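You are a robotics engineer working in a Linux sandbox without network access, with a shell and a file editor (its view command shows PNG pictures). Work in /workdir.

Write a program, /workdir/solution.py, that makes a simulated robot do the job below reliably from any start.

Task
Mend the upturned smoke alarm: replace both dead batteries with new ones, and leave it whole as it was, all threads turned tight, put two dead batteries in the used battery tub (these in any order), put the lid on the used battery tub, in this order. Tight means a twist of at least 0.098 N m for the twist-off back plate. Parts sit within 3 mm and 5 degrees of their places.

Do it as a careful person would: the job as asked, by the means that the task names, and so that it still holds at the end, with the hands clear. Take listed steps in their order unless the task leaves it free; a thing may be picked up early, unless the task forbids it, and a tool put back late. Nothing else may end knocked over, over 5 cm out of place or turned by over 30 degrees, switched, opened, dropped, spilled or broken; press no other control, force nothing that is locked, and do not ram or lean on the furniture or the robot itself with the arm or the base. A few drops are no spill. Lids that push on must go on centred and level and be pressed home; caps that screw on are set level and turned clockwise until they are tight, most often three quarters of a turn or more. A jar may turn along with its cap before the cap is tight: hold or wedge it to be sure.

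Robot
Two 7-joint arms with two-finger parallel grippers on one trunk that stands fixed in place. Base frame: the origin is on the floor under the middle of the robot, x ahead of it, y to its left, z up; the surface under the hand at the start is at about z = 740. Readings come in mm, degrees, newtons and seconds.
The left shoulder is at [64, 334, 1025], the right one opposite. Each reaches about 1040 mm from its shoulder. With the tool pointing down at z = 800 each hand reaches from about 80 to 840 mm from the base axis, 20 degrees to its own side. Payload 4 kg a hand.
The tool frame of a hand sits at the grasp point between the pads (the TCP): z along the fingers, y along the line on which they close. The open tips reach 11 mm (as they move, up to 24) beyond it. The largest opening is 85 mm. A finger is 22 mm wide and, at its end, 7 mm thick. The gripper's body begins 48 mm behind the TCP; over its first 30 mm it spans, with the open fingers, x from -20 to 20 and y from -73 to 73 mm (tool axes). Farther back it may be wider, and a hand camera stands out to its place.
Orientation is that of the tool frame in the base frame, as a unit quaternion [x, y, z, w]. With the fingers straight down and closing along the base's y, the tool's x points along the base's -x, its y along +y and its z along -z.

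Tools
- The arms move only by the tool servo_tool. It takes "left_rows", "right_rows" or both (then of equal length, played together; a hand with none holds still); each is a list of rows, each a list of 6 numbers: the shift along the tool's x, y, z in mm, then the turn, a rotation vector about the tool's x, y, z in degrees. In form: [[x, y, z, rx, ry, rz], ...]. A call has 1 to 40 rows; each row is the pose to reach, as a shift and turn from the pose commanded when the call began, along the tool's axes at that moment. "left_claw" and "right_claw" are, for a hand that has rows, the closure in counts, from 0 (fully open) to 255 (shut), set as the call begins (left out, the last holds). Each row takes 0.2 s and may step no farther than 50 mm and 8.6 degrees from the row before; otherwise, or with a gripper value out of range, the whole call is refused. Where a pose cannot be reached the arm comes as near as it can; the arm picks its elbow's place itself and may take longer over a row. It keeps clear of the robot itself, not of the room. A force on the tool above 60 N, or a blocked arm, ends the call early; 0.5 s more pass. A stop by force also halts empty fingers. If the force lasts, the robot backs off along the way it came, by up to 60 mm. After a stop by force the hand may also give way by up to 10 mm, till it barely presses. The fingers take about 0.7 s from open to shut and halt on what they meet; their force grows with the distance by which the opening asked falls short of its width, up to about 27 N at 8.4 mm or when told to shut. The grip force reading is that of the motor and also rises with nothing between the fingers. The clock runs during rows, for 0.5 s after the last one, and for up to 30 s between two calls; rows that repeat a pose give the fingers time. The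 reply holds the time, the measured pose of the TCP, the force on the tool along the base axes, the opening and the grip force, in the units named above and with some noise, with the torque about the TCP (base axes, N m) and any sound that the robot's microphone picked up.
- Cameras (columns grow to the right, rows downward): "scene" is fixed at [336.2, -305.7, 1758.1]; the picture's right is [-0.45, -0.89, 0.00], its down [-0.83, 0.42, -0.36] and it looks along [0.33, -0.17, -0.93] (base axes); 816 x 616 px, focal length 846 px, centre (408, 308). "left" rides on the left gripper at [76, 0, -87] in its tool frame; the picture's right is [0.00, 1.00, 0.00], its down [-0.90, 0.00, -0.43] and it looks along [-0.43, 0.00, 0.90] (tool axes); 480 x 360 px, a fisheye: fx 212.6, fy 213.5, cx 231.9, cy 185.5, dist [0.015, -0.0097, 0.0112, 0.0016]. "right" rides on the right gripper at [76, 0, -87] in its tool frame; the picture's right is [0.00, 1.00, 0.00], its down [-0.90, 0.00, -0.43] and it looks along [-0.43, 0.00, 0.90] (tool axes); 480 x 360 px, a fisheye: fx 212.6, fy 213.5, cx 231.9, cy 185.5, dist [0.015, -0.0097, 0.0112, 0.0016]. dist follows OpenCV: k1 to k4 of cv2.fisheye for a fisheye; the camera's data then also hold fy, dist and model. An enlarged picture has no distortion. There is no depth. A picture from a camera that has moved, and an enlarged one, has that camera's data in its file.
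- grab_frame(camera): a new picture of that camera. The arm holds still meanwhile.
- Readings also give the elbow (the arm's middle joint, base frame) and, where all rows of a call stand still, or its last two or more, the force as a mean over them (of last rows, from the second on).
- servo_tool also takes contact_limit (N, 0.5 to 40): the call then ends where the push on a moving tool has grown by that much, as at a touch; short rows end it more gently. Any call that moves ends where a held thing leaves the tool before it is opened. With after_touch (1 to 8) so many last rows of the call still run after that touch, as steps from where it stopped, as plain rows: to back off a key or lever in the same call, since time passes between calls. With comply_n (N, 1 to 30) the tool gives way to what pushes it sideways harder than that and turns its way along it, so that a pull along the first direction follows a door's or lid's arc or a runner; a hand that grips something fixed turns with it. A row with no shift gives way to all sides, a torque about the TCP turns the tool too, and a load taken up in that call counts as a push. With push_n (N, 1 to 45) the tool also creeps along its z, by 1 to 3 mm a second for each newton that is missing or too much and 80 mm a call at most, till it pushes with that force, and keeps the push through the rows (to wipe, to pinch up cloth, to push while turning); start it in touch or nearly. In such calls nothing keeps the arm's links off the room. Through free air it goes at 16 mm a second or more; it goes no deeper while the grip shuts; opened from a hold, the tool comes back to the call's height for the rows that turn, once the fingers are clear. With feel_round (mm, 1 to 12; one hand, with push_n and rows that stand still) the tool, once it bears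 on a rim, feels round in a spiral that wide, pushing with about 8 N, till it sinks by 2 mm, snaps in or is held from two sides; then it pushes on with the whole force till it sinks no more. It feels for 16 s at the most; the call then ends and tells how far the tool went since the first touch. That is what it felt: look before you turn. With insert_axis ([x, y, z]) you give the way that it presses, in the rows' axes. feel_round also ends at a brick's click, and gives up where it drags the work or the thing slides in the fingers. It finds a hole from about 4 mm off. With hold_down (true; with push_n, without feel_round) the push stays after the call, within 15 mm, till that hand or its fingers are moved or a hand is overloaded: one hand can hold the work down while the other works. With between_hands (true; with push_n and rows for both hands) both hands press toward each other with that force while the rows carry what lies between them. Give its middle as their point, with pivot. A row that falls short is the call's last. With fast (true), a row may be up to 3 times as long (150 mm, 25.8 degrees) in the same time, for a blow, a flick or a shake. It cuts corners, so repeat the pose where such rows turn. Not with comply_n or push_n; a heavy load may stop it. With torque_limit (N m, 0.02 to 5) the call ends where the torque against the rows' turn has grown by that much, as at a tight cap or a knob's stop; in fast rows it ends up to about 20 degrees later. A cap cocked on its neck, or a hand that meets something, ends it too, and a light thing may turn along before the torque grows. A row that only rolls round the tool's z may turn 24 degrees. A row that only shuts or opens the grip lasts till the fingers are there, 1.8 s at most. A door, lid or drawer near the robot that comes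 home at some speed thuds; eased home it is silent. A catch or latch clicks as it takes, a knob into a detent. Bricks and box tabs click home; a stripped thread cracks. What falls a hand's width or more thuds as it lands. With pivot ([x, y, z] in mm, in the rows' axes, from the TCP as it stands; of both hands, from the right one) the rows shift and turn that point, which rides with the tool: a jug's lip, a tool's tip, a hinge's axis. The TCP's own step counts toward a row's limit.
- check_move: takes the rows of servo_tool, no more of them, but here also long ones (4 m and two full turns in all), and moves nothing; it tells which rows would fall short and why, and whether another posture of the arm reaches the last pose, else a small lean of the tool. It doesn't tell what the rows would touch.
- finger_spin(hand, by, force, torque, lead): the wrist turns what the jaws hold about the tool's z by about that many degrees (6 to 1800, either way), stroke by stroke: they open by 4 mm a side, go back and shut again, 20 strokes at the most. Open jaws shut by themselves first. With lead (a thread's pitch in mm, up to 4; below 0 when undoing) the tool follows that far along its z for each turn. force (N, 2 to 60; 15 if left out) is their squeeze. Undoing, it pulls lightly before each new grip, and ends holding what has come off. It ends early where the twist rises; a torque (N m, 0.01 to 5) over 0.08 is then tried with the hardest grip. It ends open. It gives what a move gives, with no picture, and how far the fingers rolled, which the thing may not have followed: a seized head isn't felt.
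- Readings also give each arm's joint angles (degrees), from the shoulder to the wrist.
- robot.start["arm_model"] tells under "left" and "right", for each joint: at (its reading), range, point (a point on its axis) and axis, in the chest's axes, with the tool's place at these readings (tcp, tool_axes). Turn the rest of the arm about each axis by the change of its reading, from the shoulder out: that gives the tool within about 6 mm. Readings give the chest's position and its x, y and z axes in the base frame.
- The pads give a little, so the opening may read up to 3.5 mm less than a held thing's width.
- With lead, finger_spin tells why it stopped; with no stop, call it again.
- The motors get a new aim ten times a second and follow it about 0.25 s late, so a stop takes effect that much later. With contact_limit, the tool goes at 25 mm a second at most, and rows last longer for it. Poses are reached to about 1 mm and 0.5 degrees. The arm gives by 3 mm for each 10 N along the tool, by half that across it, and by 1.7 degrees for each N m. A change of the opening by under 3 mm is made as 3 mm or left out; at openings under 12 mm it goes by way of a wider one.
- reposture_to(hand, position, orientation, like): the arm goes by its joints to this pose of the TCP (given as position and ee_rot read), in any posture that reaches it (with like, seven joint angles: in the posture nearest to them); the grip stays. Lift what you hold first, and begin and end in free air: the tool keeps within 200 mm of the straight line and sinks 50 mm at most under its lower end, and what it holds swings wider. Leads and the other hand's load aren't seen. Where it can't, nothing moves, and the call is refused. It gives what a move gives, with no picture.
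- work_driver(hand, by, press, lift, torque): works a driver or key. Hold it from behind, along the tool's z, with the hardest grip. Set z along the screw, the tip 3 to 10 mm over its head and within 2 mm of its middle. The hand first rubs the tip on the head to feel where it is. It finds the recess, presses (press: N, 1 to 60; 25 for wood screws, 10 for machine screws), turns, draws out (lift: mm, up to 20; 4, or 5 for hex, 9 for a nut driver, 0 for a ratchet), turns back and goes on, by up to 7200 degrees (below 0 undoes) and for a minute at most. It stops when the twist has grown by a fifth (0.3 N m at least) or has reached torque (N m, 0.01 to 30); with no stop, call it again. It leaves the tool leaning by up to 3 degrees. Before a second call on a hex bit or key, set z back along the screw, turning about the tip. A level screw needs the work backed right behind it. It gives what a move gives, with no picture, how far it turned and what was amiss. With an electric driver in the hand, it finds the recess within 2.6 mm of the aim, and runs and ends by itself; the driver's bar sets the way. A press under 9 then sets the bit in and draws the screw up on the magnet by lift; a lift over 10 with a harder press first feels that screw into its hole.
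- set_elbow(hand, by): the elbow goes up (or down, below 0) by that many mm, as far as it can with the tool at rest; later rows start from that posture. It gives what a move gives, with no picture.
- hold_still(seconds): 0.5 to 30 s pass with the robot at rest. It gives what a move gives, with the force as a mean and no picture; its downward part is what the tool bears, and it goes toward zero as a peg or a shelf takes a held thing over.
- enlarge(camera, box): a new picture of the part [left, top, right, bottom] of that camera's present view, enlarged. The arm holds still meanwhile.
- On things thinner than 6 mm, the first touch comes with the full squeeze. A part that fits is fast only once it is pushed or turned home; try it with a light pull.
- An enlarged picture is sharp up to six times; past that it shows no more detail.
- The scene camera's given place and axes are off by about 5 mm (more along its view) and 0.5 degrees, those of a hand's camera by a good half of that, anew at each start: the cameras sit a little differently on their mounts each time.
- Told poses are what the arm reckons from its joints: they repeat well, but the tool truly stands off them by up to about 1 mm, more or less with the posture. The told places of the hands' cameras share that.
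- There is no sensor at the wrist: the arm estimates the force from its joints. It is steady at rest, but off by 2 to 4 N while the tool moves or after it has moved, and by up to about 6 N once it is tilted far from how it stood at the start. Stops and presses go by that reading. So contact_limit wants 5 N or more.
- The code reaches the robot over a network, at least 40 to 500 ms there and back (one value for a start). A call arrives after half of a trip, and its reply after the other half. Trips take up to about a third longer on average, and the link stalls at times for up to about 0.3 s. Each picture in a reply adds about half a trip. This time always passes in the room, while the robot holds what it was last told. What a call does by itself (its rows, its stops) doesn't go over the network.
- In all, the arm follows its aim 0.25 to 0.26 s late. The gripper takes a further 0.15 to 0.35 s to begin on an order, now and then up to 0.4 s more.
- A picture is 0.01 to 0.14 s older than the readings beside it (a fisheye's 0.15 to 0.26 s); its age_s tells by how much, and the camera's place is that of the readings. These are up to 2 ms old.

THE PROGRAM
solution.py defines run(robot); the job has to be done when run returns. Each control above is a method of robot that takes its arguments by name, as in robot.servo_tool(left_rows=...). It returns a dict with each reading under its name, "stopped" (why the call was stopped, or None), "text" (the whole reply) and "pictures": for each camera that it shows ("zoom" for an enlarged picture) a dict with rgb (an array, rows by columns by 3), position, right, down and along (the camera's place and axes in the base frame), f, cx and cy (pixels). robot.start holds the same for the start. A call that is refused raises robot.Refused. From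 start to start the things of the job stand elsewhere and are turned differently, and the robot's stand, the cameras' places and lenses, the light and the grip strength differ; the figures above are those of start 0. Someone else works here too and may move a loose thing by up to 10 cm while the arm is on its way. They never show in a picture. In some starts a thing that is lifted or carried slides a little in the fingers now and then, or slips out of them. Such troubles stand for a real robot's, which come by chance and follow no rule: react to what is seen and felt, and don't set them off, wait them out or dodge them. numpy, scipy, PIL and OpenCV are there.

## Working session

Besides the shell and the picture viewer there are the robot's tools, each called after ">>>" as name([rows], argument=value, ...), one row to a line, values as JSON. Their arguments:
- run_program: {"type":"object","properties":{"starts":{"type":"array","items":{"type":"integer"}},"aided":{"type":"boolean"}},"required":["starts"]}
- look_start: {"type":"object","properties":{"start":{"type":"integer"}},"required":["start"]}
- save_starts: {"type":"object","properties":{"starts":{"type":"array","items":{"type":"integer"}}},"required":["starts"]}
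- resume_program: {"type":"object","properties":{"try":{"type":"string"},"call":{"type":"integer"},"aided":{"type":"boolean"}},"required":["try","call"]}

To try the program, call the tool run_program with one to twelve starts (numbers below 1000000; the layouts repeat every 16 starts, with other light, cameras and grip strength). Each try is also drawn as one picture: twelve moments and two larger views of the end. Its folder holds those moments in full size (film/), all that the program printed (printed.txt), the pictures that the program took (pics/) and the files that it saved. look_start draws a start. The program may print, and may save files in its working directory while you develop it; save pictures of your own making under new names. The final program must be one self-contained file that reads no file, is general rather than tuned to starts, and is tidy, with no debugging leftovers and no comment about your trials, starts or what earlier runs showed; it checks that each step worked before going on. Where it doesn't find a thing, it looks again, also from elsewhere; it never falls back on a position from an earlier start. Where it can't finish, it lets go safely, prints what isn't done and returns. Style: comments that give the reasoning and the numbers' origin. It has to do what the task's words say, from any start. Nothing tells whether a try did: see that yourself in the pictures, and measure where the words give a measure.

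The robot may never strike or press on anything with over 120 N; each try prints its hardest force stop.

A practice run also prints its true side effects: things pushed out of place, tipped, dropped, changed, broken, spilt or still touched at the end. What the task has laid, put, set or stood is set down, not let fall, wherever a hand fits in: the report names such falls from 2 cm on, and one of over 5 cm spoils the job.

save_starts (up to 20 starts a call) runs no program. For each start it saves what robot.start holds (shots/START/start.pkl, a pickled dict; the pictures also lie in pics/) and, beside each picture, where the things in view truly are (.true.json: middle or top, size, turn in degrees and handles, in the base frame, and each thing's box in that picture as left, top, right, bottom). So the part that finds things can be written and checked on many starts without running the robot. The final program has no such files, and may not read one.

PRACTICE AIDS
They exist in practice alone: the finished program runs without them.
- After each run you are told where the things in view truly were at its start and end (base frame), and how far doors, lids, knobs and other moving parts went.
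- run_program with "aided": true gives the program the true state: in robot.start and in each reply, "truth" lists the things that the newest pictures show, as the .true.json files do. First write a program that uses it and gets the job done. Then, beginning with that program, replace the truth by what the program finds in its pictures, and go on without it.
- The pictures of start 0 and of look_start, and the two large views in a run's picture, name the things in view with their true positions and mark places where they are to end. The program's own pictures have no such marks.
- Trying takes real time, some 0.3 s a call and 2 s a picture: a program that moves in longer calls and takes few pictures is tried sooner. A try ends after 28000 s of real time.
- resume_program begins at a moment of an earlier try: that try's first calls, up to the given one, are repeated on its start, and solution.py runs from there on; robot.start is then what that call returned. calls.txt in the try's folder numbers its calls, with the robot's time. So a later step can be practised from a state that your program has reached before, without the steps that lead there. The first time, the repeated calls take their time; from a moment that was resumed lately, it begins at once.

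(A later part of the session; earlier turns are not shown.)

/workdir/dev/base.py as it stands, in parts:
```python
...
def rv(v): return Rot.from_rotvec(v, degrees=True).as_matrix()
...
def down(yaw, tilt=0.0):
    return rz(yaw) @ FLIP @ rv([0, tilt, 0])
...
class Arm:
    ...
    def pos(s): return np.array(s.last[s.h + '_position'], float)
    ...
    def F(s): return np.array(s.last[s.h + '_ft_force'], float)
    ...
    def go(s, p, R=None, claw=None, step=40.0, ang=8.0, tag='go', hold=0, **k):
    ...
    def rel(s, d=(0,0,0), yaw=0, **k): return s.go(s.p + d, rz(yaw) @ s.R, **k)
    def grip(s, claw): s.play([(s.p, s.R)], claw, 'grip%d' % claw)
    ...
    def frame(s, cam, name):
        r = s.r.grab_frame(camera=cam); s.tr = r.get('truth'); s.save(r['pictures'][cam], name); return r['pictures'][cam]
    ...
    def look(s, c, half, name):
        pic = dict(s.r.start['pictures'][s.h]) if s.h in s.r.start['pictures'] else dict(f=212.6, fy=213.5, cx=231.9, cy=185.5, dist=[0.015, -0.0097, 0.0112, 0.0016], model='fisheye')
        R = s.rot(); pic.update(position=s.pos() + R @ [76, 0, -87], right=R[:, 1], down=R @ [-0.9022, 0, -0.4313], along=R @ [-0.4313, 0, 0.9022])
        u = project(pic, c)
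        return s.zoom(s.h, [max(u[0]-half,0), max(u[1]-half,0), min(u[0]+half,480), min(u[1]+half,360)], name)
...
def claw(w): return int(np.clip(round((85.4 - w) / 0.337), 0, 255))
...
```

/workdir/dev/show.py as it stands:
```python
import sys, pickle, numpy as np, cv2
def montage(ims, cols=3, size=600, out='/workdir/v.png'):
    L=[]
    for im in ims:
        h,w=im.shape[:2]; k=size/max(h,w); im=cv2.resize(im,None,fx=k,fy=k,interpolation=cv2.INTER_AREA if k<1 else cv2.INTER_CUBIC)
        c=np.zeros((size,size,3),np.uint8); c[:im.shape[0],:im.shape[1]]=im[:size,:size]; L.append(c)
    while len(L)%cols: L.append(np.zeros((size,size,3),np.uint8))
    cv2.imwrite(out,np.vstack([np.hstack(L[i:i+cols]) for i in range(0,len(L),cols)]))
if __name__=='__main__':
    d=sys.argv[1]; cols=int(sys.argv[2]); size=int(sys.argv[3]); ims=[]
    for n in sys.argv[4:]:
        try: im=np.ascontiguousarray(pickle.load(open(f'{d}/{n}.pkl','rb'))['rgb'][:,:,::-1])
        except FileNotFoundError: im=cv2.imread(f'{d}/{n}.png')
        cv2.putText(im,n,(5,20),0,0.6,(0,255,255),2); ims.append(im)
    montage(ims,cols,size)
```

>>> resume_program(try="006_start0", call=11, aided=true)

```text
start 0: the program ran to its end; ended at 106 s after 70 calls; force stops 0; side effects: none; picture: runs/009_start0/film.png
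truly, at the start (base frame, mm): fresh battery middle [664.0, -638.0, 751.0], turned -53.0 degrees; fresh battery middle [702.0, -610.0, 751.0], turned 127.0 degrees; twist-off back plate middle [700.0, -420.0, 795.0], turned -90.0 degrees; dead battery middle [715.0, -421.0, 783.0], turned -90.0 degrees; used battery tub top [693.0, -233.0, 744.0], turned 92.0 degrees; used battery tub middle [693.0, -233.0, 758.0], turned 92.0 degrees; small clear tray middle [683.0, -624.0, 746.0], turned -53.0 degrees; upturned smoke alarm middle [700.0, -420.0, 771.0], turned -90.0 degrees; white terminal plug middle [596.0, 11.0, 756.0], turned -90.0 degrees; orange terminal plug middle [596.0, -41.0, 756.0], turned -90.0 degrees; blue terminal plug middle [596.0, 63.0, 756.0], turned -90.0 degrees; yellow terminal plug middle [596.0, -93.0, 756.0], turned -90.0 degrees; grey relay middle [654.0, 11.0, 758.0], turned -90.0 degrees; red fuse carrier middle [654.0, -41.0, 756.0], turned -90.0 degrees; grey relay middle [654.0, 63.0, 758.0], turned -90.0 degrees; red fuse carrier middle [654.0, -93.0, 756.0], turned -90.0 degrees
truly, at the end (base frame, mm): fresh battery middle [664.0, -638.0, 751.0], turned -53.0 degrees; fresh battery middle [702.0, -610.0, 751.0], turned 127.0 degrees; twist-off back plate middle [560.0, -420.0, 744.0], turned -90.0 degrees; dead battery middle [693.0, -235.0, 751.0], turned -88.0 degrees; dead battery middle [677.0, -235.0, 751.0], turned -88.0 degrees; used battery tub top [692.0, -233.0, 744.0], turned 92.0 degrees; used battery tub middle [692.0, -233.0, 758.0], turned 92.0 degrees; upturned smoke alarm middle [701.0, -420.0, 771.0], turned -89.0 degrees; small clear tray middle [683.0, -624.0, 746.0], turned -53.0 degrees; battery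 leaflet middle [949.0, -440.0, 873.0], turned -85.0 degrees; green tub lid middle [786.0, -217.0, 745.0], turned -89.0 degrees; wing nut middle [712.0, -93.0, 755.0], turned -90.0 degrees; red fuse carrier middle [654.0, -93.0, 756.0], turned -90.0 degrees; yellow terminal plug middle [596.0, -93.0, 756.0], turned -90.0 degrees; blue terminal plug middle [596.0, 63.0, 756.0], turned -90.0 degrees; white terminal plug middle [596.0, 11.0, 756.0], turned -90.0 degrees
 the tool changed by as much as was asked; the commanded pose now lies on the row's line, as far along as t 
grip207  t 92.2 p [ 692.7 -233.3  786.7] yaw 92.1 e [-0.3 -0.3  0. ] [0.2 0.1 0.1] F [ 0.3 -0.9 -0.1] T [0.09, 0.07, 0.03] op 16.0 0.0  
   TRUE {'name': 'dead battery', 'centre': [693.0, -235.0, 751.0], 'size': [50.0, 14.0, 14.0], 'yaw': -88.0, 'tilt': 0, 'foot_top_z': [744.0, 758.0]}
   TRUE {'name': 'dead battery', 'centre': [694.0, -234.0, 765.0], 'size': [50.0, 14.0, 14.0], 'yaw': -88.0, 'tilt': 17, 'foot_top_z': [756.0, 774.0]}
   TRUE {'name': 'used battery tub', 'top': [692.0, -233.0, 744.0], 'size': [82.0, 44.0], 'yaw': 92.0}
   TRUE {'name': 'used battery tub', 'centre': [692.0, -233.0, 758.0], 'size': [90.0, 52.0, 36.0], 'yaw': 92.0, 'tilt': 0, 'foot_top_z': [740.0, 776.0]}
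   TRUE {'name': 'green tub lid', 'centre': [786.0, -217.0, 745.0], 'size': [96.0, 58.0, 11.0], 'yaw': -89.0, 'tilt': 0, 'foot_top_z': [740.0, 751.0]}
go       t 93.6 p [ 692.2 -233.4  820. ] yaw 92.1 e [-0.8 -0.4  0. ] [0.2 0.1 0.1] F [0.9 0.  0.8] T [-0.1, 0.15, -0.17] op 16.0 0.0  
go       t 94.4 p [ 692.3 -233.5  859.9] yaw 92.1 e [-0.7 -0.5 -0.1] [0.2 0.1 0.1] F [-0.3 -0.5 -0.6] T [0.01, 0.06, -0.08] op 16.0 0.0  
   TRUE {'name': 'dead battery', 'centre': [693.0, -235.0, 751.0], 'size': [50.0, 14.0, 14.0], 'yaw': -88.0, 'tilt': 0, 'foot_top_z': [744.0, 758.0]}
   TRUE {'name': 'dead battery', 'centre': [677.0, -235.0, 751.0], 'size': [50.0, 14.0, 14.0], 'yaw': -88.0, 'tilt': 138, 'foot_top_z': [741.0, 761.0]}
   TRUE {'name': 'used battery tub', 'top': [692.0, -233.0, 744.0], 'size': [82.0, 44.0], 'yaw': 92.0}
   TRUE {'name': 'used battery tub', 'centre': [692.0, -233.0, 758.0], 'size': [90.0, 52.0, 36.0], 'yaw': 92.0, 'tilt': 0, 'foot_top_z': [740.0, 776.0]}
   TRUE {'name': 'green tub lid', 'centre': [786.0, -217.0, 745.0], 'size': [96.0, 58.0, 11.0], 'yaw': -89.0, 'tilt': 0, 'foot_top_z': [740.0, 751.0]}
go       t 96.2 p [ 699.1 -419.7  849.8] yaw 90.2 e [-0.9  0.3 -0.2] [0.4 0.2 0.2] F [-0.2  1.1 -0.8] T [-0.04, 0.15, 0.1] op 85.2 0.0  
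go       t 101.2 p [ 699.6 -420.2  849.5] yaw 246.5 e [-0.4 -0.2 -0.5] [-0.2  0.  -0. ] F [-0.9 -0.6  0.1] T [-0.06, -0.07, 0.02] op 85.2 0.0  
go       t 102.4 p [ 699.3 -420.1  850.1] yaw 270.2 e [-0.7 -0.1  0.1] [-0.1 -0.1  0.2] F [-2.  -0.5  0.3] T [-0.07, -0.31, 0.1] op 85.2 0.0  
go       t 105.6 p [ 699.4 -419.6  849.7] yaw 180.2 e [-0.6  0.4 -0.3] [0.3 0.1 0.2] F [-0.6 -0.8  0.2] T [0.2, -0.08, -0.14] op 85.2 0.1
```

```bash
cd /workdir; d=$(ls -d runs/* | tail -1); cut -c1-200 $d/printed.txt | grep -v "tub lid\|'top'" | sed -n 1,90p;  python3 dev/show.py $d 4 450 scene0 left0 held0 tubin1 tubafter1 empty90 empty270 empty180
```

```text
-49.85232421708214 [[ 0.32 -0.76  0.56]
 [-0.38 -0.64 -0.66]
 [ 0.87  0.   -0.5 ]]
go       t 21.3 p [ 375.7  100.1 1039.9] yaw 130.2 e [-0.3  0.1 -0.1] [-0.2  0.2  0.1] F [-0.8  0.3  0. ] T [-0.12, -0.21, 0.07] op 0.0 17.9  
[56.0, 12.4, 25.3, 94.6, -5.7, 74.3, 20.3]
go       t 23.2 p [ 699.8 -420.   849.8] yaw 89.9 e [-0.2  0.  -0.2] [-0.1  0.1 -0.1] F [-1.7  0.6 -0.4] T [-0.21, -0.16, 0.01] op 18.4 0.2  
go       t 26.8 p [ 630.7 -339.   827.3] yaw 130.4 e [-1.16  0.22  0.15] [0.1 0.2 0.2] F [-2.8  1.6  3.5] T [0.04, 0.05, 0.11] op 0.0 17.9  
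[41.2, 67.3, -17.4, 67.3, -25.4, -15.5, 39.2] [354.9, 79.0, 1189.1]
go       t 27.7 p [ 648.  -359.3  812.4] yaw 130.2 e [-0.61 -0.23  0.25] [0.1 0.  0.1] F [-2.6  2.   2.9] T [0.04, 0.0, 0.12] op 0.0 18.3  
go       t 29.5 p [ 655.7 -367.3  806.6] yaw 130.2 e [ 0.29 -0.16  0.54] [ 0.1 -0.   0.1] F [-4.6  4.1  4.5] T [-0.12, 0.01, 0.29] op 0.0 17.7 STOP (left hand): the force on the tool changed by as muc
   in 2.1789186242420864
press    t 31.1 p [ 656.1 -367.6  806.3] yaw 130.3 e [ 0.37 -0.08  0.53] [0.1 0.  0.2] F [-10.7  12.8   9. ] T [-0.07, 0.03, 0.29] op 0.0 16.7  
     [('dead', [686.0, -421.0, 783.0], 0), ('dead', [715.0, -421.0, 783.0], 0), ('uptu', [701.0, -420.0, 771.0], 0)]
go       t 32.5 p [ 687.1 -420.5  819.6] yaw 89.8 e [-1.31 -0.2   0.15] [-0.   0.1 -0.2] F [-1.2 -0.5  0.4] T [-0.12, -0.16, 0.07] op 18.4 0.1  
go       t 34.3 p [ 687.2 -420.3  804.4] yaw 89.9 e [-0.4   0.    0.43] [-0.1 -0.  -0.1] F [ 0.4 -0.3  0.6] T [0.0, -0.05, -0.03] op 18.0 0.1  
   depth 3.0926927868820275
grip255  t 35.5 p [ 687.1 -420.1  804.4] yaw 89.9 e [-0.5   0.2   0.43] [-0.1 -0.  -0.1] F [ 0.7 -0.2  0. ] T [-0.03, 0.08, 0.02] op 14.4 26.7  
pull     t 36.5 p [ 687.1 -420.2  804.4] yaw 89.8 e [-0.5   0.1  -1.57] [-0.1 -0.2 -0.2] F [ 2.5  0.5 -2. ] T [-0.03, 0.06, 0.05] op 14.0 27.1  
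    left [656.1, -367.5, 806.3] [-11.1, 13.2, 9.1]
     [('dead', [686.0, -421.0, 783.0], 0), ('dead', [715.0, -421.0, 783.0], 0), ('uptu', [701.0, -420.0, 771.0], 0)]
pull     t 37.5 p [ 686.8 -420.   805.9] yaw 89.9 e [-0.8   0.3  -2.07] [-0.1 -0.  -0.1] F [ 1.1 -0.5 -3.3] T [0.02, 0.14, 0.09] op 14.0 27.0  
    left [656.1, -367.5, 806.4] [-11.2, 13.2, 9.0]
     [('dead', [686.0, -421.0, 785.0], 0), ('dead', [715.0, -421.0, 783.0], 0), ('uptu', [701.0, -420.0, 771.0], 0)]
pull     t 39.3 p [ 687.2 -420.4  810.2] yaw 89.9 e [-0.4  -0.1   0.23] [ 0.1 -0.  -0.1] F [-0.3  1.7  1.2] T [0.22, 0.07, 0.14] op 14.0 26.9  ['heard: pop']
    left [656.1, -367.6, 806.3] [-10.9, 13.0, 9.0]
     [('dead', [686.0, -422.0, 789.0], 0), ('dead', [715.0, -421.0, 783.0], 0), ('uptu', [701.0, -421.0, 771.0], 0)]
go       t 41.5 p [ 686.9 -420.4  825.1] yaw 89.9 e [-0.7  -0.1   0.13] [-0.1 -0.  -0.1] F [-1.   0.  -0.3] T [-0.02, -0.01, 0.0] op 14.0 27.3  
go       t 42.4 p [ 684.7 -419.8  860.3] yaw 89.8 e [-0.8  0.2  0.3] [-0.1  0.2 -0.2] F [ 0.  -0.3 -0.3] T [0.24, 0.15, 0.0] op 14.0 27.4  
go       t 44.1 p [ 633.5 -342.6  824.4] yaw 130.2 e [ 1.64 -3.38 -2.75] [0.1 0.  0.1] F [-2.1  0.6  1.9] T [0.01, -0.01, 0.17] op 0.0 17.9  
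go       t 48.3 p [ 378.5   96.6 1036.7] yaw 130.2 e [ 2.5 -3.4 -3.3] [ 0.1 -0.2  0.1] F [-2.9 -0.9  1.3] T [0.16, -0.5, 0.1] op 0.0 17.4  
   TRUE {'name': 'dead battery', 'centre': [685.0, -421.0, 838.0], 'size': [50.0, 14.0, 14.0], 'yaw': -90.0, 'tilt': 3, 'foot_top_z': [831.0, 846.0]}
   TRUE {'name': 'dead battery', 'centre': [715.0, -421.0, 783.0], 'size': [50.0, 14.0, 14.0], 'yaw': -89.0, 'tilt': 0, 'foot_top_z': [776.0, 790.0]}
   TRUE {'name': 'upturned smoke alarm', 'centre': [701.0, -420.0, 771.0], 'size': [100.0, 100.0, 47.0], 'yaw': -89.0, 'tilt': 0, 'foot_top_z': [748.0, 795.0]}
go       t 50.1 p [ 693.2 -233.2  859.4] yaw 91.7 e [ 0.2 -0.2 -0.6] [-0.5  0.2 -0.3] F [-0.6 -0.7 -1. ] T [0.08, 0.01, -0.01] op 14.0 26.6  
go       t 51.3 p [ 693.3 -233.5  809.9] yaw 91.8 e [ 0.3 -0.5 -0.1] [-0.2  0.1 -0.2] F [-0.8 -1.2 -1.4] T [0.0, 0.16, 0.13] op 14.0 26.3  
go       t 54.4 p [ 692.9 -233.   772.3] yaw 91.8 e [-0.1  0.   0. ] [-0.3  0.2 -0.2] F [ 0.8 -0.4  1.8] T [0.07, 0.16, 0.12] op 14.0 26.6 STOP  (right hand): the force on the tool changed by as much 
grip207  t 55.7 p [ 692.7 -233.   772.2] yaw 91.8 e [-0.3  0.  -0.1] [-0.3  0.2 -0.2] F [ 0.5 -0.4  1.2] T [0.06, 0.13, 0.11] op 14.0 3.9  
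   TRUE {'name': 'dead battery', 'centre': [693.0, -235.0, 751.0], 'size': [50.0, 14.0, 14.0], 'yaw': -88.0, 'tilt': 3, 'foot_top_z': [744.0, 759.0]}
   TRUE {'name': 'dead battery', 'centre': [715.0, -421.0, 783.0], 'size': [50.0, 14.0, 14.0], 'yaw': -89.0, 'tilt': 0, 'foot_top_z': [776.0, 790.0]}
   TRUE {'name': 'used battery tub', 'centre': [693.0, -233.0, 758.0], 'size': [90.0, 52.0, 36.0], 'yaw': 92.0, 'tilt': 0, 'foot_top_z': [740.0, 776.0]}
go       t 57.3 p [ 693.  -233.7  819.9] yaw 91.8 e [ 0.  -0.7 -0.1] [-0.2  0.1 -0.2] F [-1.4 -0.1 -1.4] T [-0.04, -0.04, -0.07] op 16.8 0.0  
go       t 58.2 p [ 693.3 -233.8  859.7] yaw 91.8 e [ 0.3 -0.8 -0.3] [-0.4  0.2 -0.2] F [-0.4  1.3 -2.2] T [-0.34, 0.17, -0.1] op 16.8 0.0  
   TRUE {'name': 'dead battery', 'centre': [693.0, -235.0, 751.0], 'size': [50.0, 14.0, 14.0], 'yaw': -88.0, 'tilt': 0, 'foot_top_z': [744.0, 758.0]}
   TRUE {'name': 'dead battery', 'centre': [715.0, -421.0, 783.0], 'size': [50.0, 14.0, 14.0], 'yaw': -89.0, 'tilt': 0, 'foot_top_z': [776.0, 790.0]}
   TRUE {'name': 'used battery tub', 'centre': [693.0, -233.0, 758.0], 'size': [90.0, 52.0, 36.0], 'yaw': 92.0, 'tilt': 0, 'foot_top_z': [740.0, 776.0]}
go       t 60.7 p [ 700.  -419.5  850.8] yaw 90.1 e [0.  0.5 0.8] [0.1 0.1 0.1] F [ 0.1  0.3 -0.3] T [-0.11, 0.1, 0.08] op 16.8 0.1  
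go       t 64.3 p [ 633.8 -341.8  823.8] yaw 130.2 e [ 1.94 -2.58 -3.35] [0.2 0.3 0. ] F [-2.7  2.1  1.1] T [-0.23, 0.0, 0.16] op 0.0 17.5  
[42.2, 67.7, -15.4, 66.0, -24.0, -14.3, 36.4] [352.0, 73.1, 1185.9]
go       t 65.1 p [ 652.2 -362.3  808.4] yaw 130.2 e [ 3.59 -3.23 -3.75] [0.1 0.1 0. ] F [-3.5  0.9  2.5] T [-0.14, 0.1, 0.24] op 0.0 18.0  
go       t 66.5 p [ 655.9 -366.5  805.5] yaw 130.2 e [ 0.42  0.72 -0.49] [0.1 0.1 0. ] F [-3.8  3.6  5.7] T [0.12, 0.28, 0.13] op 0.0 18.2 STOP (left hand): the force on the tool changed by as much as
   in 2.3110127399628615
press    t 68.2 p [ 656.3 -366.8  805.2] yaw 130.2 e [ 0.5   0.8  -0.51] [0.3 0.2 0.1] F [-11.9  14.4  10.8] T [0.15, 0.32, 0.15] op 0.0 17.2  
     [('dead', [693.0, -235.0, 751.0], 0), ('dead', [715.0, -421.0, 783.0], 0), ('uptu', [701.0, -420.0, 771.0], 0)]
go       t 70.1 p [ 713.2 -420.5  819.7] yaw 90.0 e [-0.39 -0.2   0.25] [-0.   0.1  0. ] F [-0.4 -0.2  0. ] T [-0.19, -0.1, 0.04] op 16.8 0.1  
go       t 71.9 p [ 714.1 -420.2  804.4] yaw 90.0 e [-0.3   0.1   0.43] [0.1 0.2 0. ] F [ 0.3  1.2 -0.1] T [-0.17, 0.03, -0.01] op 16.8 0.1  
   depth 3.0560576175119705
grip255  t 73.2 p [ 714.  -420.1  804.7] yaw 90.1 e [-0.4   0.2   0.73] [-0.   0.1  0.1] F [0.7 1.  0. ] T [-0.15, 0.07, -0.01] op 14.4 26.7  
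pull     t 74.2 p [ 713.9 -420.1  804.8] yaw 90.1 e [-0.5   0.2  -1.17] [-0.   0.1  0.1] F [ 2.   0.7 -2.3] T [-0.15, 0.05, -0.01] op 14.0 26.8  
    left [656.2, -366.8, 805.2] [-10.7, 13.0, 10.3]
     [('dead', [693.0, -235.0, 751.0], 0), ('dead', [715.0, -421.0, 783.0], 0), ('uptu', [701.0, -420.0, 771.0], 0)]
pull     t 75.2 p [ 714.1 -420.3  806.3] yaw 90.0 e [-0.3   0.   -1.67] [0.1 0.2 0. ] F [-1.1  1.3 -3.9] T [-0.1, -0.02, 0.01] op 14.0 26.7  
    left [656.2, -366.8, 805.2] [-10.5, 13.0, 10.2]
     [('dead', [693.0, -235.0, 751.0], 0), ('dead', [715.0, -421.0, 785.0], 0), ('uptu', [701.0, -420.0, 771.0], 0)]
pull     t 76.9 p [ 714.  -419.9  810.6] yaw 90.2 e [-0.4   0.4   0.63] [0.1 0.  0.2] F [-0.8  2.3  0.7] T [-0.16, -0.13, 0.1] op 14.0 26.3  ['heard: pop']
    left [656.2, -366.8, 805.2] [-10.3, 12.7, 10.1]
     [('dead', [693.0, -235.0, 751.0], 0), ('dead', [715.0, -421.0, 789.0], 0), ('uptu', [701.0, -420.0, 771.0], 0)]
go       t 79.1 p [ 713.9 -420.8  825.2] yaw 90.0 e [-0.5  -0.5   0.23] [0.1 0.  0. ] F [-1.1  0.7 -1.8] T [0.0, 0.13, -0.04] op 14.0 26.5  
go       t 80.1 p [ 714.1 -420.5  861. ] yaw 90.0 e [-0.4 -0.5  1. ] [0.1 0.1 0. ] F [-1.6  0.5 -0.1] T [-0.12, -0.07, -0.06] op 14.0 27.0  
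go       t 81.2 p [ 633.6 -342.4  824.3] yaw 130.2 e [ 1.74 -3.18 -2.85] [0.1 0.1 0. ] F [-1.8  4.   1.6] T [-0.17, -0.06, -0.03] op 0.0 17.6  
go       t 84.7 p [ 378.2   96.3 1037.7] yaw 130.1 e [ 2.2 -3.7 -2.3] [-0.2 -0.2 -0. ] F [-0.9  1.7  1. ] T [-0.19, -0.27, -0.01] op 0.0 18.1  
   TRUE {'name': 'dead battery', 'centre': [693.0, -235.0, 751.0], 'size': [50.0, 14.0, 14.0], 'yaw': -88.0, 'tilt': 0, 'foot_top_z': [744.0, 758.0]}
   TRUE {'name': 'dead battery', 'centre': [714.0, -421.0, 838.0], 'size': [50.0, 14.0, 14.0], 'yaw': -90.0, 'tilt': 3, 'foot_top_z': [831.0, 846.0]}
   TRUE {'name': 'upturned smoke alarm', 'centre': [701.0, -420.0, 771.0], 'size': [100.0, 100.0, 47.0], 'yaw': -89.0, 'tilt': 0, 'foot_top_z': [748.0, 795.0]}
go       t 86.5 p [ 692.7 -233.7  861.2] yaw 92.1 e [-0.3 -0.7  1.2] [-0.3 -0.   0.1] F [-0.7 -0.9  0.1] T [0.15, 0.01, 0.06] op 14.0 26.4  
go       t 87.5 p [ 692.4 -233.5  810.7] yaw 92.1 e [-0.6 -0.5  0.7] [0.2 0.  0.1] F [-0.3  0.2  0.9] T [0.05, -0.1, 0.15] op 14.0 26.7  
go       t 90.1 p [ 693.2 -232.9  786.7] yaw 92.1 e [0.2 0.1 0. ] [0.2 0.1 0.1] F [0.  0.  1.3] T [0.05, 0.0, 0.0] op 14.0 26.5 STOP (right hand): the force on the tool changed by as much as was asked
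grip207  t 92.2 p [ 692.7 -233.3  786.7] yaw 92.1 e [-0.3 -0.3  0. ] [0.2 0.1 0.1] F [ 0.3 -0.9 -0.1] T [0.09, 0.07, 0.03] op 16.0 0.0  
   TRUE {'name': 'dead battery', 'centre': [693.0, -235.0, 751.0], 'size': [50.0, 14.0, 14.0], 'yaw': -88.0, 'tilt': 0, 'foot_top_z': [744.0, 758.0]}
   TRUE {'name': 'dead battery', 'centre': [694.0, -234.0, 765.0], 'size': [50.0, 14.0, 14.0], 'yaw': -88.0, 'tilt': 17, 'foot_top_z': [756.0, 774.0]}
   TRUE {'name': 'used battery tub', 'centre': [692.0, -233.0, 758.0], 'size': [90.0, 52.0, 36.0], 'yaw': 92.0, 'tilt': 0, 'foot_top_z': [740.0, 776.0]}
go       t 93.6 p [ 692.2 -233.4  820. ] yaw 92.1 e [-0.8 -0.4  0. ] [0.2 0.1 0.1] F [0.9 0.  0.8] T [-0.1, 0.15, -0.17] op 16.0 0.0  
go       t 94.4 p [ 692.3 -233.5  859.9] yaw 92.1 e [-0.7 -0.5 -0.1] [0.2 0.1 0.1] F [-0.3 -0.5 -0.6] T [0.01, 0.06, -0.08] op 16.0 0.0  
   TRUE {'name': 'dead battery', 'centre': [693.0, -235.0, 751.0], 'size': [50.0, 14.0, 14.0], 'yaw': -88.0, 'tilt': 0, 'foot_top_z': [744.0, 758.0]}
   TRUE {'name': 'dead battery', 'centre': [677.0, -235.0, 751.0], 'size': [50.0, 14.0, 14.0], 'yaw': -88.0, 'tilt': 138, 'foot_top_z': [741.0, 761.0]}
   TRUE {'name': 'used battery tub', 'centre': [692.0, -233.0, 758.0], 'size': [90.0, 52.0, 36.0], 'yaw': 92.0, 'tilt': 0, 'foot_top_z': [740.0, 776.0]}
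go       t 96.2 p [ 699.1 -419.7  849.8] yaw 90.2 e [-0.9  0.3 -0.2] [0.4 0.2 0.2] F [-0.2  1.1 -0.8] T [-0.04, 0.15, 0.1] op 85.2 0.0  
go       t 101.2 p [ 699.6 -420.2  849.5] yaw 246.5 e [-0.4 -0.2 -0.5] [-0.2  0.  -0. ] F [-0.9 -0.6  0.1] T [-0.06, -0.07, 0.02] op 85.2 0.0  
go       t 102.4 p [ 699.3 -420.1  850.1] yaw 270.2 e [-0.7 -0.1  0.1] [-0.1 -0.1  0.2] F [-2.  -0.5  0.3] T [-0.07, -0.31, 0.1] op 85.2 0.0  
go       t 105.6 p [ 699.4 -419.6  849.7] yaw 180.2 e [-0.6  0.4 -0.3] [0.3 0.1 0.2] F [-0.6 -0.8  0.2] T [0.2, -0.08, -0.14] op 85.2 0.1  
```

View /workdir/v.png

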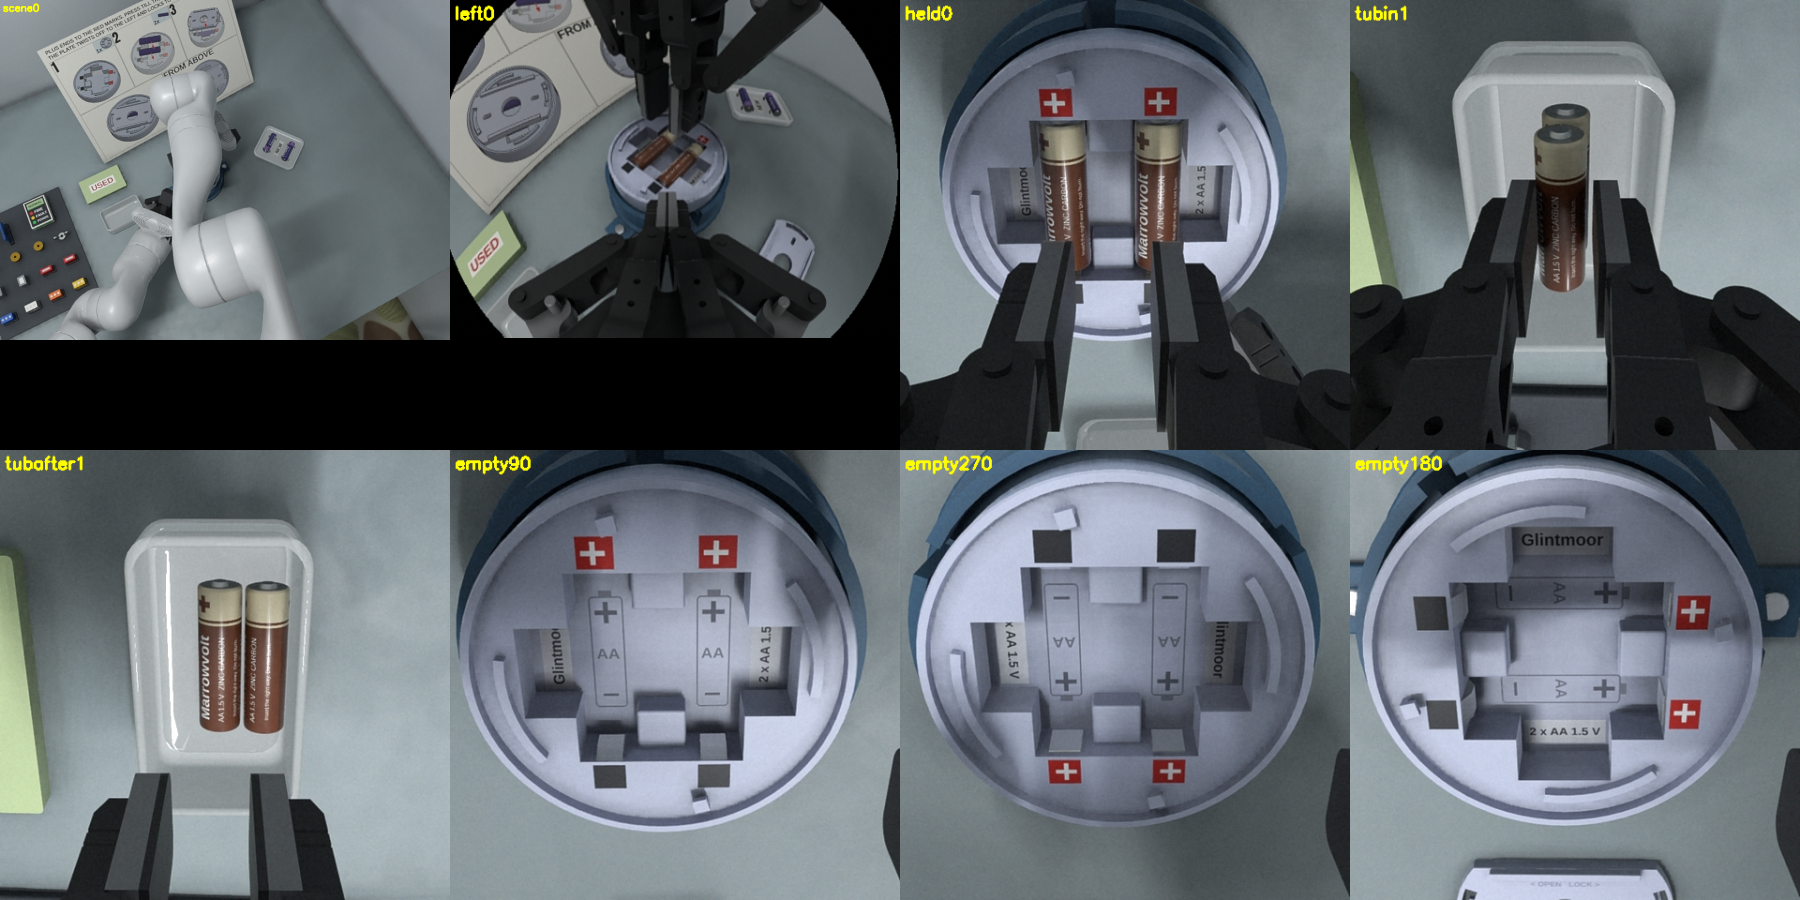

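```bash
cd /workdir; cat dev/base.py > solution.py; cat >> solution.py <<'EOF'

def run(robot):
    a = Arm(robot)
    a.p = np.array([700,-420,850.]); a.R = down(180)
    def tr(*n): print('    ', [(t['name'][:5], t['centre'], t['yaw'], t['tilt']) for t in a.tr if 'centre' in t and any(m in t['name'] for m in n)])
    for k, (f, yaw, x) in enumerate((([664,-638], 127, 686.3), ([702,-610], 307, 715.3))):
        a.go([*f,850], down(yaw), claw=claw(26))
        a.go([*f,790])
        a.go([*f,751+24.5-3.5], step=5)
        a.grip(255)
        a.go([*f,850])
        a.look(a.p - [0,0,20], 60, 'freshheld%d' % k); tr('fresh')
        R = rv([0, 0 if k == 0 else -3, 0]) @ down(90.5); z = R[:, 2]
        b = np.array([x, -420.5, 783.])
        at = lambda d: b - z * (24.5 - d)
        a.go(at(-40), R)
        a.go(at(-15))
        a.look(b, 70, 'freshover%d' % k); tr('fresh', 'alarm')
        a.go(at(-6), step=3)
        for i in range(22):
            a.rel(z * 2, tag='in')
            if a.F()[2] > 22 or 'heard' in a.last['text']: break
        a.look(b, 70, 'freshin%d' % k); tr('fresh', 'alarm')
        a.go(a.p + z * ((a.pos() - a.p) @ z))
        a.grip(claw(16.5))
        a.rel(-z * 20, step=10)
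        a.go([700,-420,850], down(90), claw=claw(60))
        a.look([700,-420,790], 70, 'one%d' % k); tr('fresh', 'alarm')
    a.go([560,-420,850], down(90), claw=claw(66))
    a.go([560,-420,775])
    a.go([560,-420,763.3], step=4)
    a.grip(255)
    a.go([560,-420,850])
    a.go([700.8,-420.3,850], down(125.5))
    a.go([700.8,-420.3,828])
    a.look([700,-420,790], 100, 'plateover'); tr('plate', 'alarm')
    a.rel([0,0,-25], contact_limit=6, step=3)
    a.rel([0,0,-3])
    a.look([700,-420,790], 100, 'plateon'); tr('plate', 'alarm')
    for i in range(22):
        a.rel(yaw=-5 if i < 5 else -1.5, hold=3, tag='lock')
        if i > 5 and i % 2 == 0: a.frame('right', 'x'); tr('plate', 'alarm')
        if 'heard' in a.last['text'] and i > 3 and 'crack' in a.last['text']: break
    a.grip(claw(62))
    a.go([700,-420,850], down(90))
    a.look([700,-420,790], 70, 'closed'); tr('plate', 'alarm')
EOF
```

```text
(no output)
```

>>> resume_program(try="009_start0", call=81, aided=true)

```text
start 0: the program ran to its end; ended at 212 s after 95 calls; force stops 0; side effects: none; picture: runs/010_start0/film.png
truly, at the start (base frame, mm): fresh battery middle [664.0, -638.0, 751.0], turned -53.0 degrees; fresh battery middle [702.0, -610.0, 751.0], turned 127.0 degrees; twist-off back plate middle [700.0, -420.0, 795.0], turned -90.0 degrees; dead battery middle [715.0, -421.0, 783.0], turned -90.0 degrees; used battery tub top [693.0, -233.0, 744.0], turned 92.0 degrees; used battery tub middle [693.0, -233.0, 758.0], turned 92.0 degrees; small clear tray middle [683.0, -624.0, 746.0], turned -53.0 degrees; upturned smoke alarm middle [700.0, -420.0, 771.0], turned -90.0 degrees; white terminal plug middle [596.0, 11.0, 756.0], turned -90.0 degrees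; orange terminal plug middle [596.0, -41.0, 756.0], turned -90.0 degrees; blue terminal plug middle [596.0, 63.0, 756.0], turned -90.0 degrees; yellow terminal plug middle [596.0, -93.0, 756.0], turned -90.0 degrees; grey relay middle [654.0, 11.0, 758.0], turned -90.0 degrees; red fuse carrier middle [654.0, -41.0, 756.0], turned -90.0 degrees; grey relay middle [654.0, 63.0, 758.0], turned -90.0 degrees; red fuse carrier middle [654.0, -93.0, 756.0], turned -90.0 degrees
truly, at the end (base frame, mm): fresh battery middle [685.0, -421.0, 783.0], turned -89.0 degrees; fresh battery middle [714.0, -420.0, 783.0], turned -89.0 degrees; twist-off back plate middle [558.0, -421.0, 744.0], turned -91.0 degrees; dead battery middle [693.0, -235.0, 751.0], turned -88.0 degrees; dead battery middle [677.0, -235.0, 751.0], turned -88.0 degrees; used battery tub top [692.0, -233.0, 744.0], turned 92.0 degrees; used battery tub middle [692.0, -233.0, 758.0], turned 92.0 degrees; upturned smoke alarm middle [700.0, -420.0, 771.0], turned -89.0 degrees; small clear tray middle [683.0, -624.0, 746.0], turned -53.0 degrees; battery leaflet middle [949.0, -440.0, 873.0], turned -85.0 degrees; green tub lid middle [786.0, -217.0, 745.0], turned -89.0 degrees; wing nut middle [712.0, -93.0, 755.0], turned -90.0 degrees; red fuse carrier middle [654.0, -93.0, 756.0], turned -90.0 degrees; yellow terminal plug middle [596.0, -93.0, 756.0], turned -90.0 degrees; blue terminal plug middle [596.0, 63.0, 756.0], turned -90.0 degrees; white terminal plug middle [596.0, 11.0, 756.0], turned -90.0 degrees
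, [558.0, -421.0, 744.0], -91.0, 0), ('uptur', [701.0, -420.0, 771.0], -90.0, 0)]
lock     t 193.7 p [ 700.2 -420.3  809.5] yaw 90.0 e [-0.6  0.  -0.2] [ 0.2 -0.4  0. ] F [-0.8  0.1 -0.9] T [-0.12, 0.1, -0.06] op 0.0 21.8  
lock     t 195.1 p [ 700.2 -420.3  809.5] yaw 88.5 e [-0.6  0.  -0.2] [ 0.2 -0.4  0. ] F [-0.5 -0.3 -0.9] T [0.08, -0.02, -0.04] op 0.0 21.9  
     [('twist', [558.0, -421.0, 744.0], -91.0, 0), ('uptur', [701.0, -420.0, 771.0], -90.0, 0)]
lock     t 196.7 p [ 699.9 -420.6  809.2] yaw 87.2 e [-0.9 -0.3 -0.5] [ 0.4 -0.1  0.2] F [-0.3 -0.1 -0.8] T [0.02, 0.07, -0.12] op 0.0 21.7  
lock     t 198.1 p [ 700.  -420.9  809.3] yaw 85.5 e [-0.8 -0.6 -0.4] [ 0.4 -0.3  0. ] F [-0.3  0.1 -1. ] T [0.1, 0.11, -0.14] op 0.0 21.9  
     [('twist', [558.0, -421.0, 744.0], -91.0, 0), ('uptur', [701.0, -420.0, 771.0], -90.0, 0)]
lock     t 199.7 p [ 700.  -420.9  809.3] yaw 84.2 e [-0.8 -0.6 -0.4] [ 0.4 -0.3  0.2] F [ 0.   0.7 -0.7] T [-0.08, 0.06, -0.06] op 0.0 22.4  
lock     t 201.2 p [ 700.  -421.   809.3] yaw 82.6 e [-0.8 -0.7 -0.4] [ 0.4 -0.3  0.1] F [-0.2  0.3 -0.8] T [-0.03, 0.01, -0.13] op 0.0 21.7  
     [('twist', [558.0, -421.0, 744.0], -91.0, 0), ('uptur', [701.0, -420.0, 771.0], -90.0, 0)]
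lock     t 202.8 p [ 700.  -420.9  809.5] yaw 81.1 e [-0.8 -0.6 -0.2] [ 0.4 -0.3  0.1] F [ 0.2 -0.5 -1.2] T [-0.13, 0.04, -0.02] op 0.0 21.5  
lock     t 204.2 p [ 700.1 -420.8  809.6] yaw 79.6 e [-0.7 -0.5 -0.1] [ 0.4 -0.3  0.1] F [ 0.  -0.9 -1.3] T [0.07, 0.27, 0.05] op 0.0 22.3  
     [('twist', [558.0, -421.0, 744.0], -91.0, 0), ('uptur', [701.0, -420.0, 771.0], -90.0, 0)]
lock     t 205.8 p [ 700.1 -420.8  809.6] yaw 78.1 e [-0.7 -0.5 -0.1] [ 0.4 -0.3  0.1] F [ 0.7 -1.1 -1.2] T [0.19, 0.25, -0.08] op 0.0 22.0  
lock     t 207.2 p [ 700.2 -420.9  809.7] yaw 76.7 e [-0.6 -0.6  0. ] [ 0.4 -0.3  0.2] F [ 0.5 -1.2 -1.5] T [0.23, 0.15, 0.02] op 0.0 22.0  
     [('twist', [558.0, -421.0, 744.0], -91.0, 0), ('uptur', [701.0, -420.0, 771.0], -90.0, 0)]
lock     t 208.8 p [ 700.1 -419.9  810.1] yaw 75.0 e [-0.7  0.4  0.4] [ 0.4 -0.3  0. ] F [ 0.  -0.7 -0.7] T [0.24, 0.23, 0.05] op 0.0 22.5  
grip69   t 210.4 p [ 699.6 -420.4  808.9] yaw 75.2 e [-1.2 -0.1 -0.8] [0.  0.2 0.2] F [-1.  -0.1 -1.5] T [-0.08, 0.16, -0.09] op 61.6 0.0  
go       t 211.5 p [ 699.  -420.2  850.1] yaw 90.2 e [-1.  -0.2  0.1] [ 0.2 -0.2  0.2] F [-0.1  0.1  0.9] T [0.11, 0.17, 0.0] op 62.4 0.1  
     [('twist', [558.0, -421.0, 744.0], -91.0, 0), ('uptur', [700.0, -420.0, 771.0], -89.0, 0)]
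```

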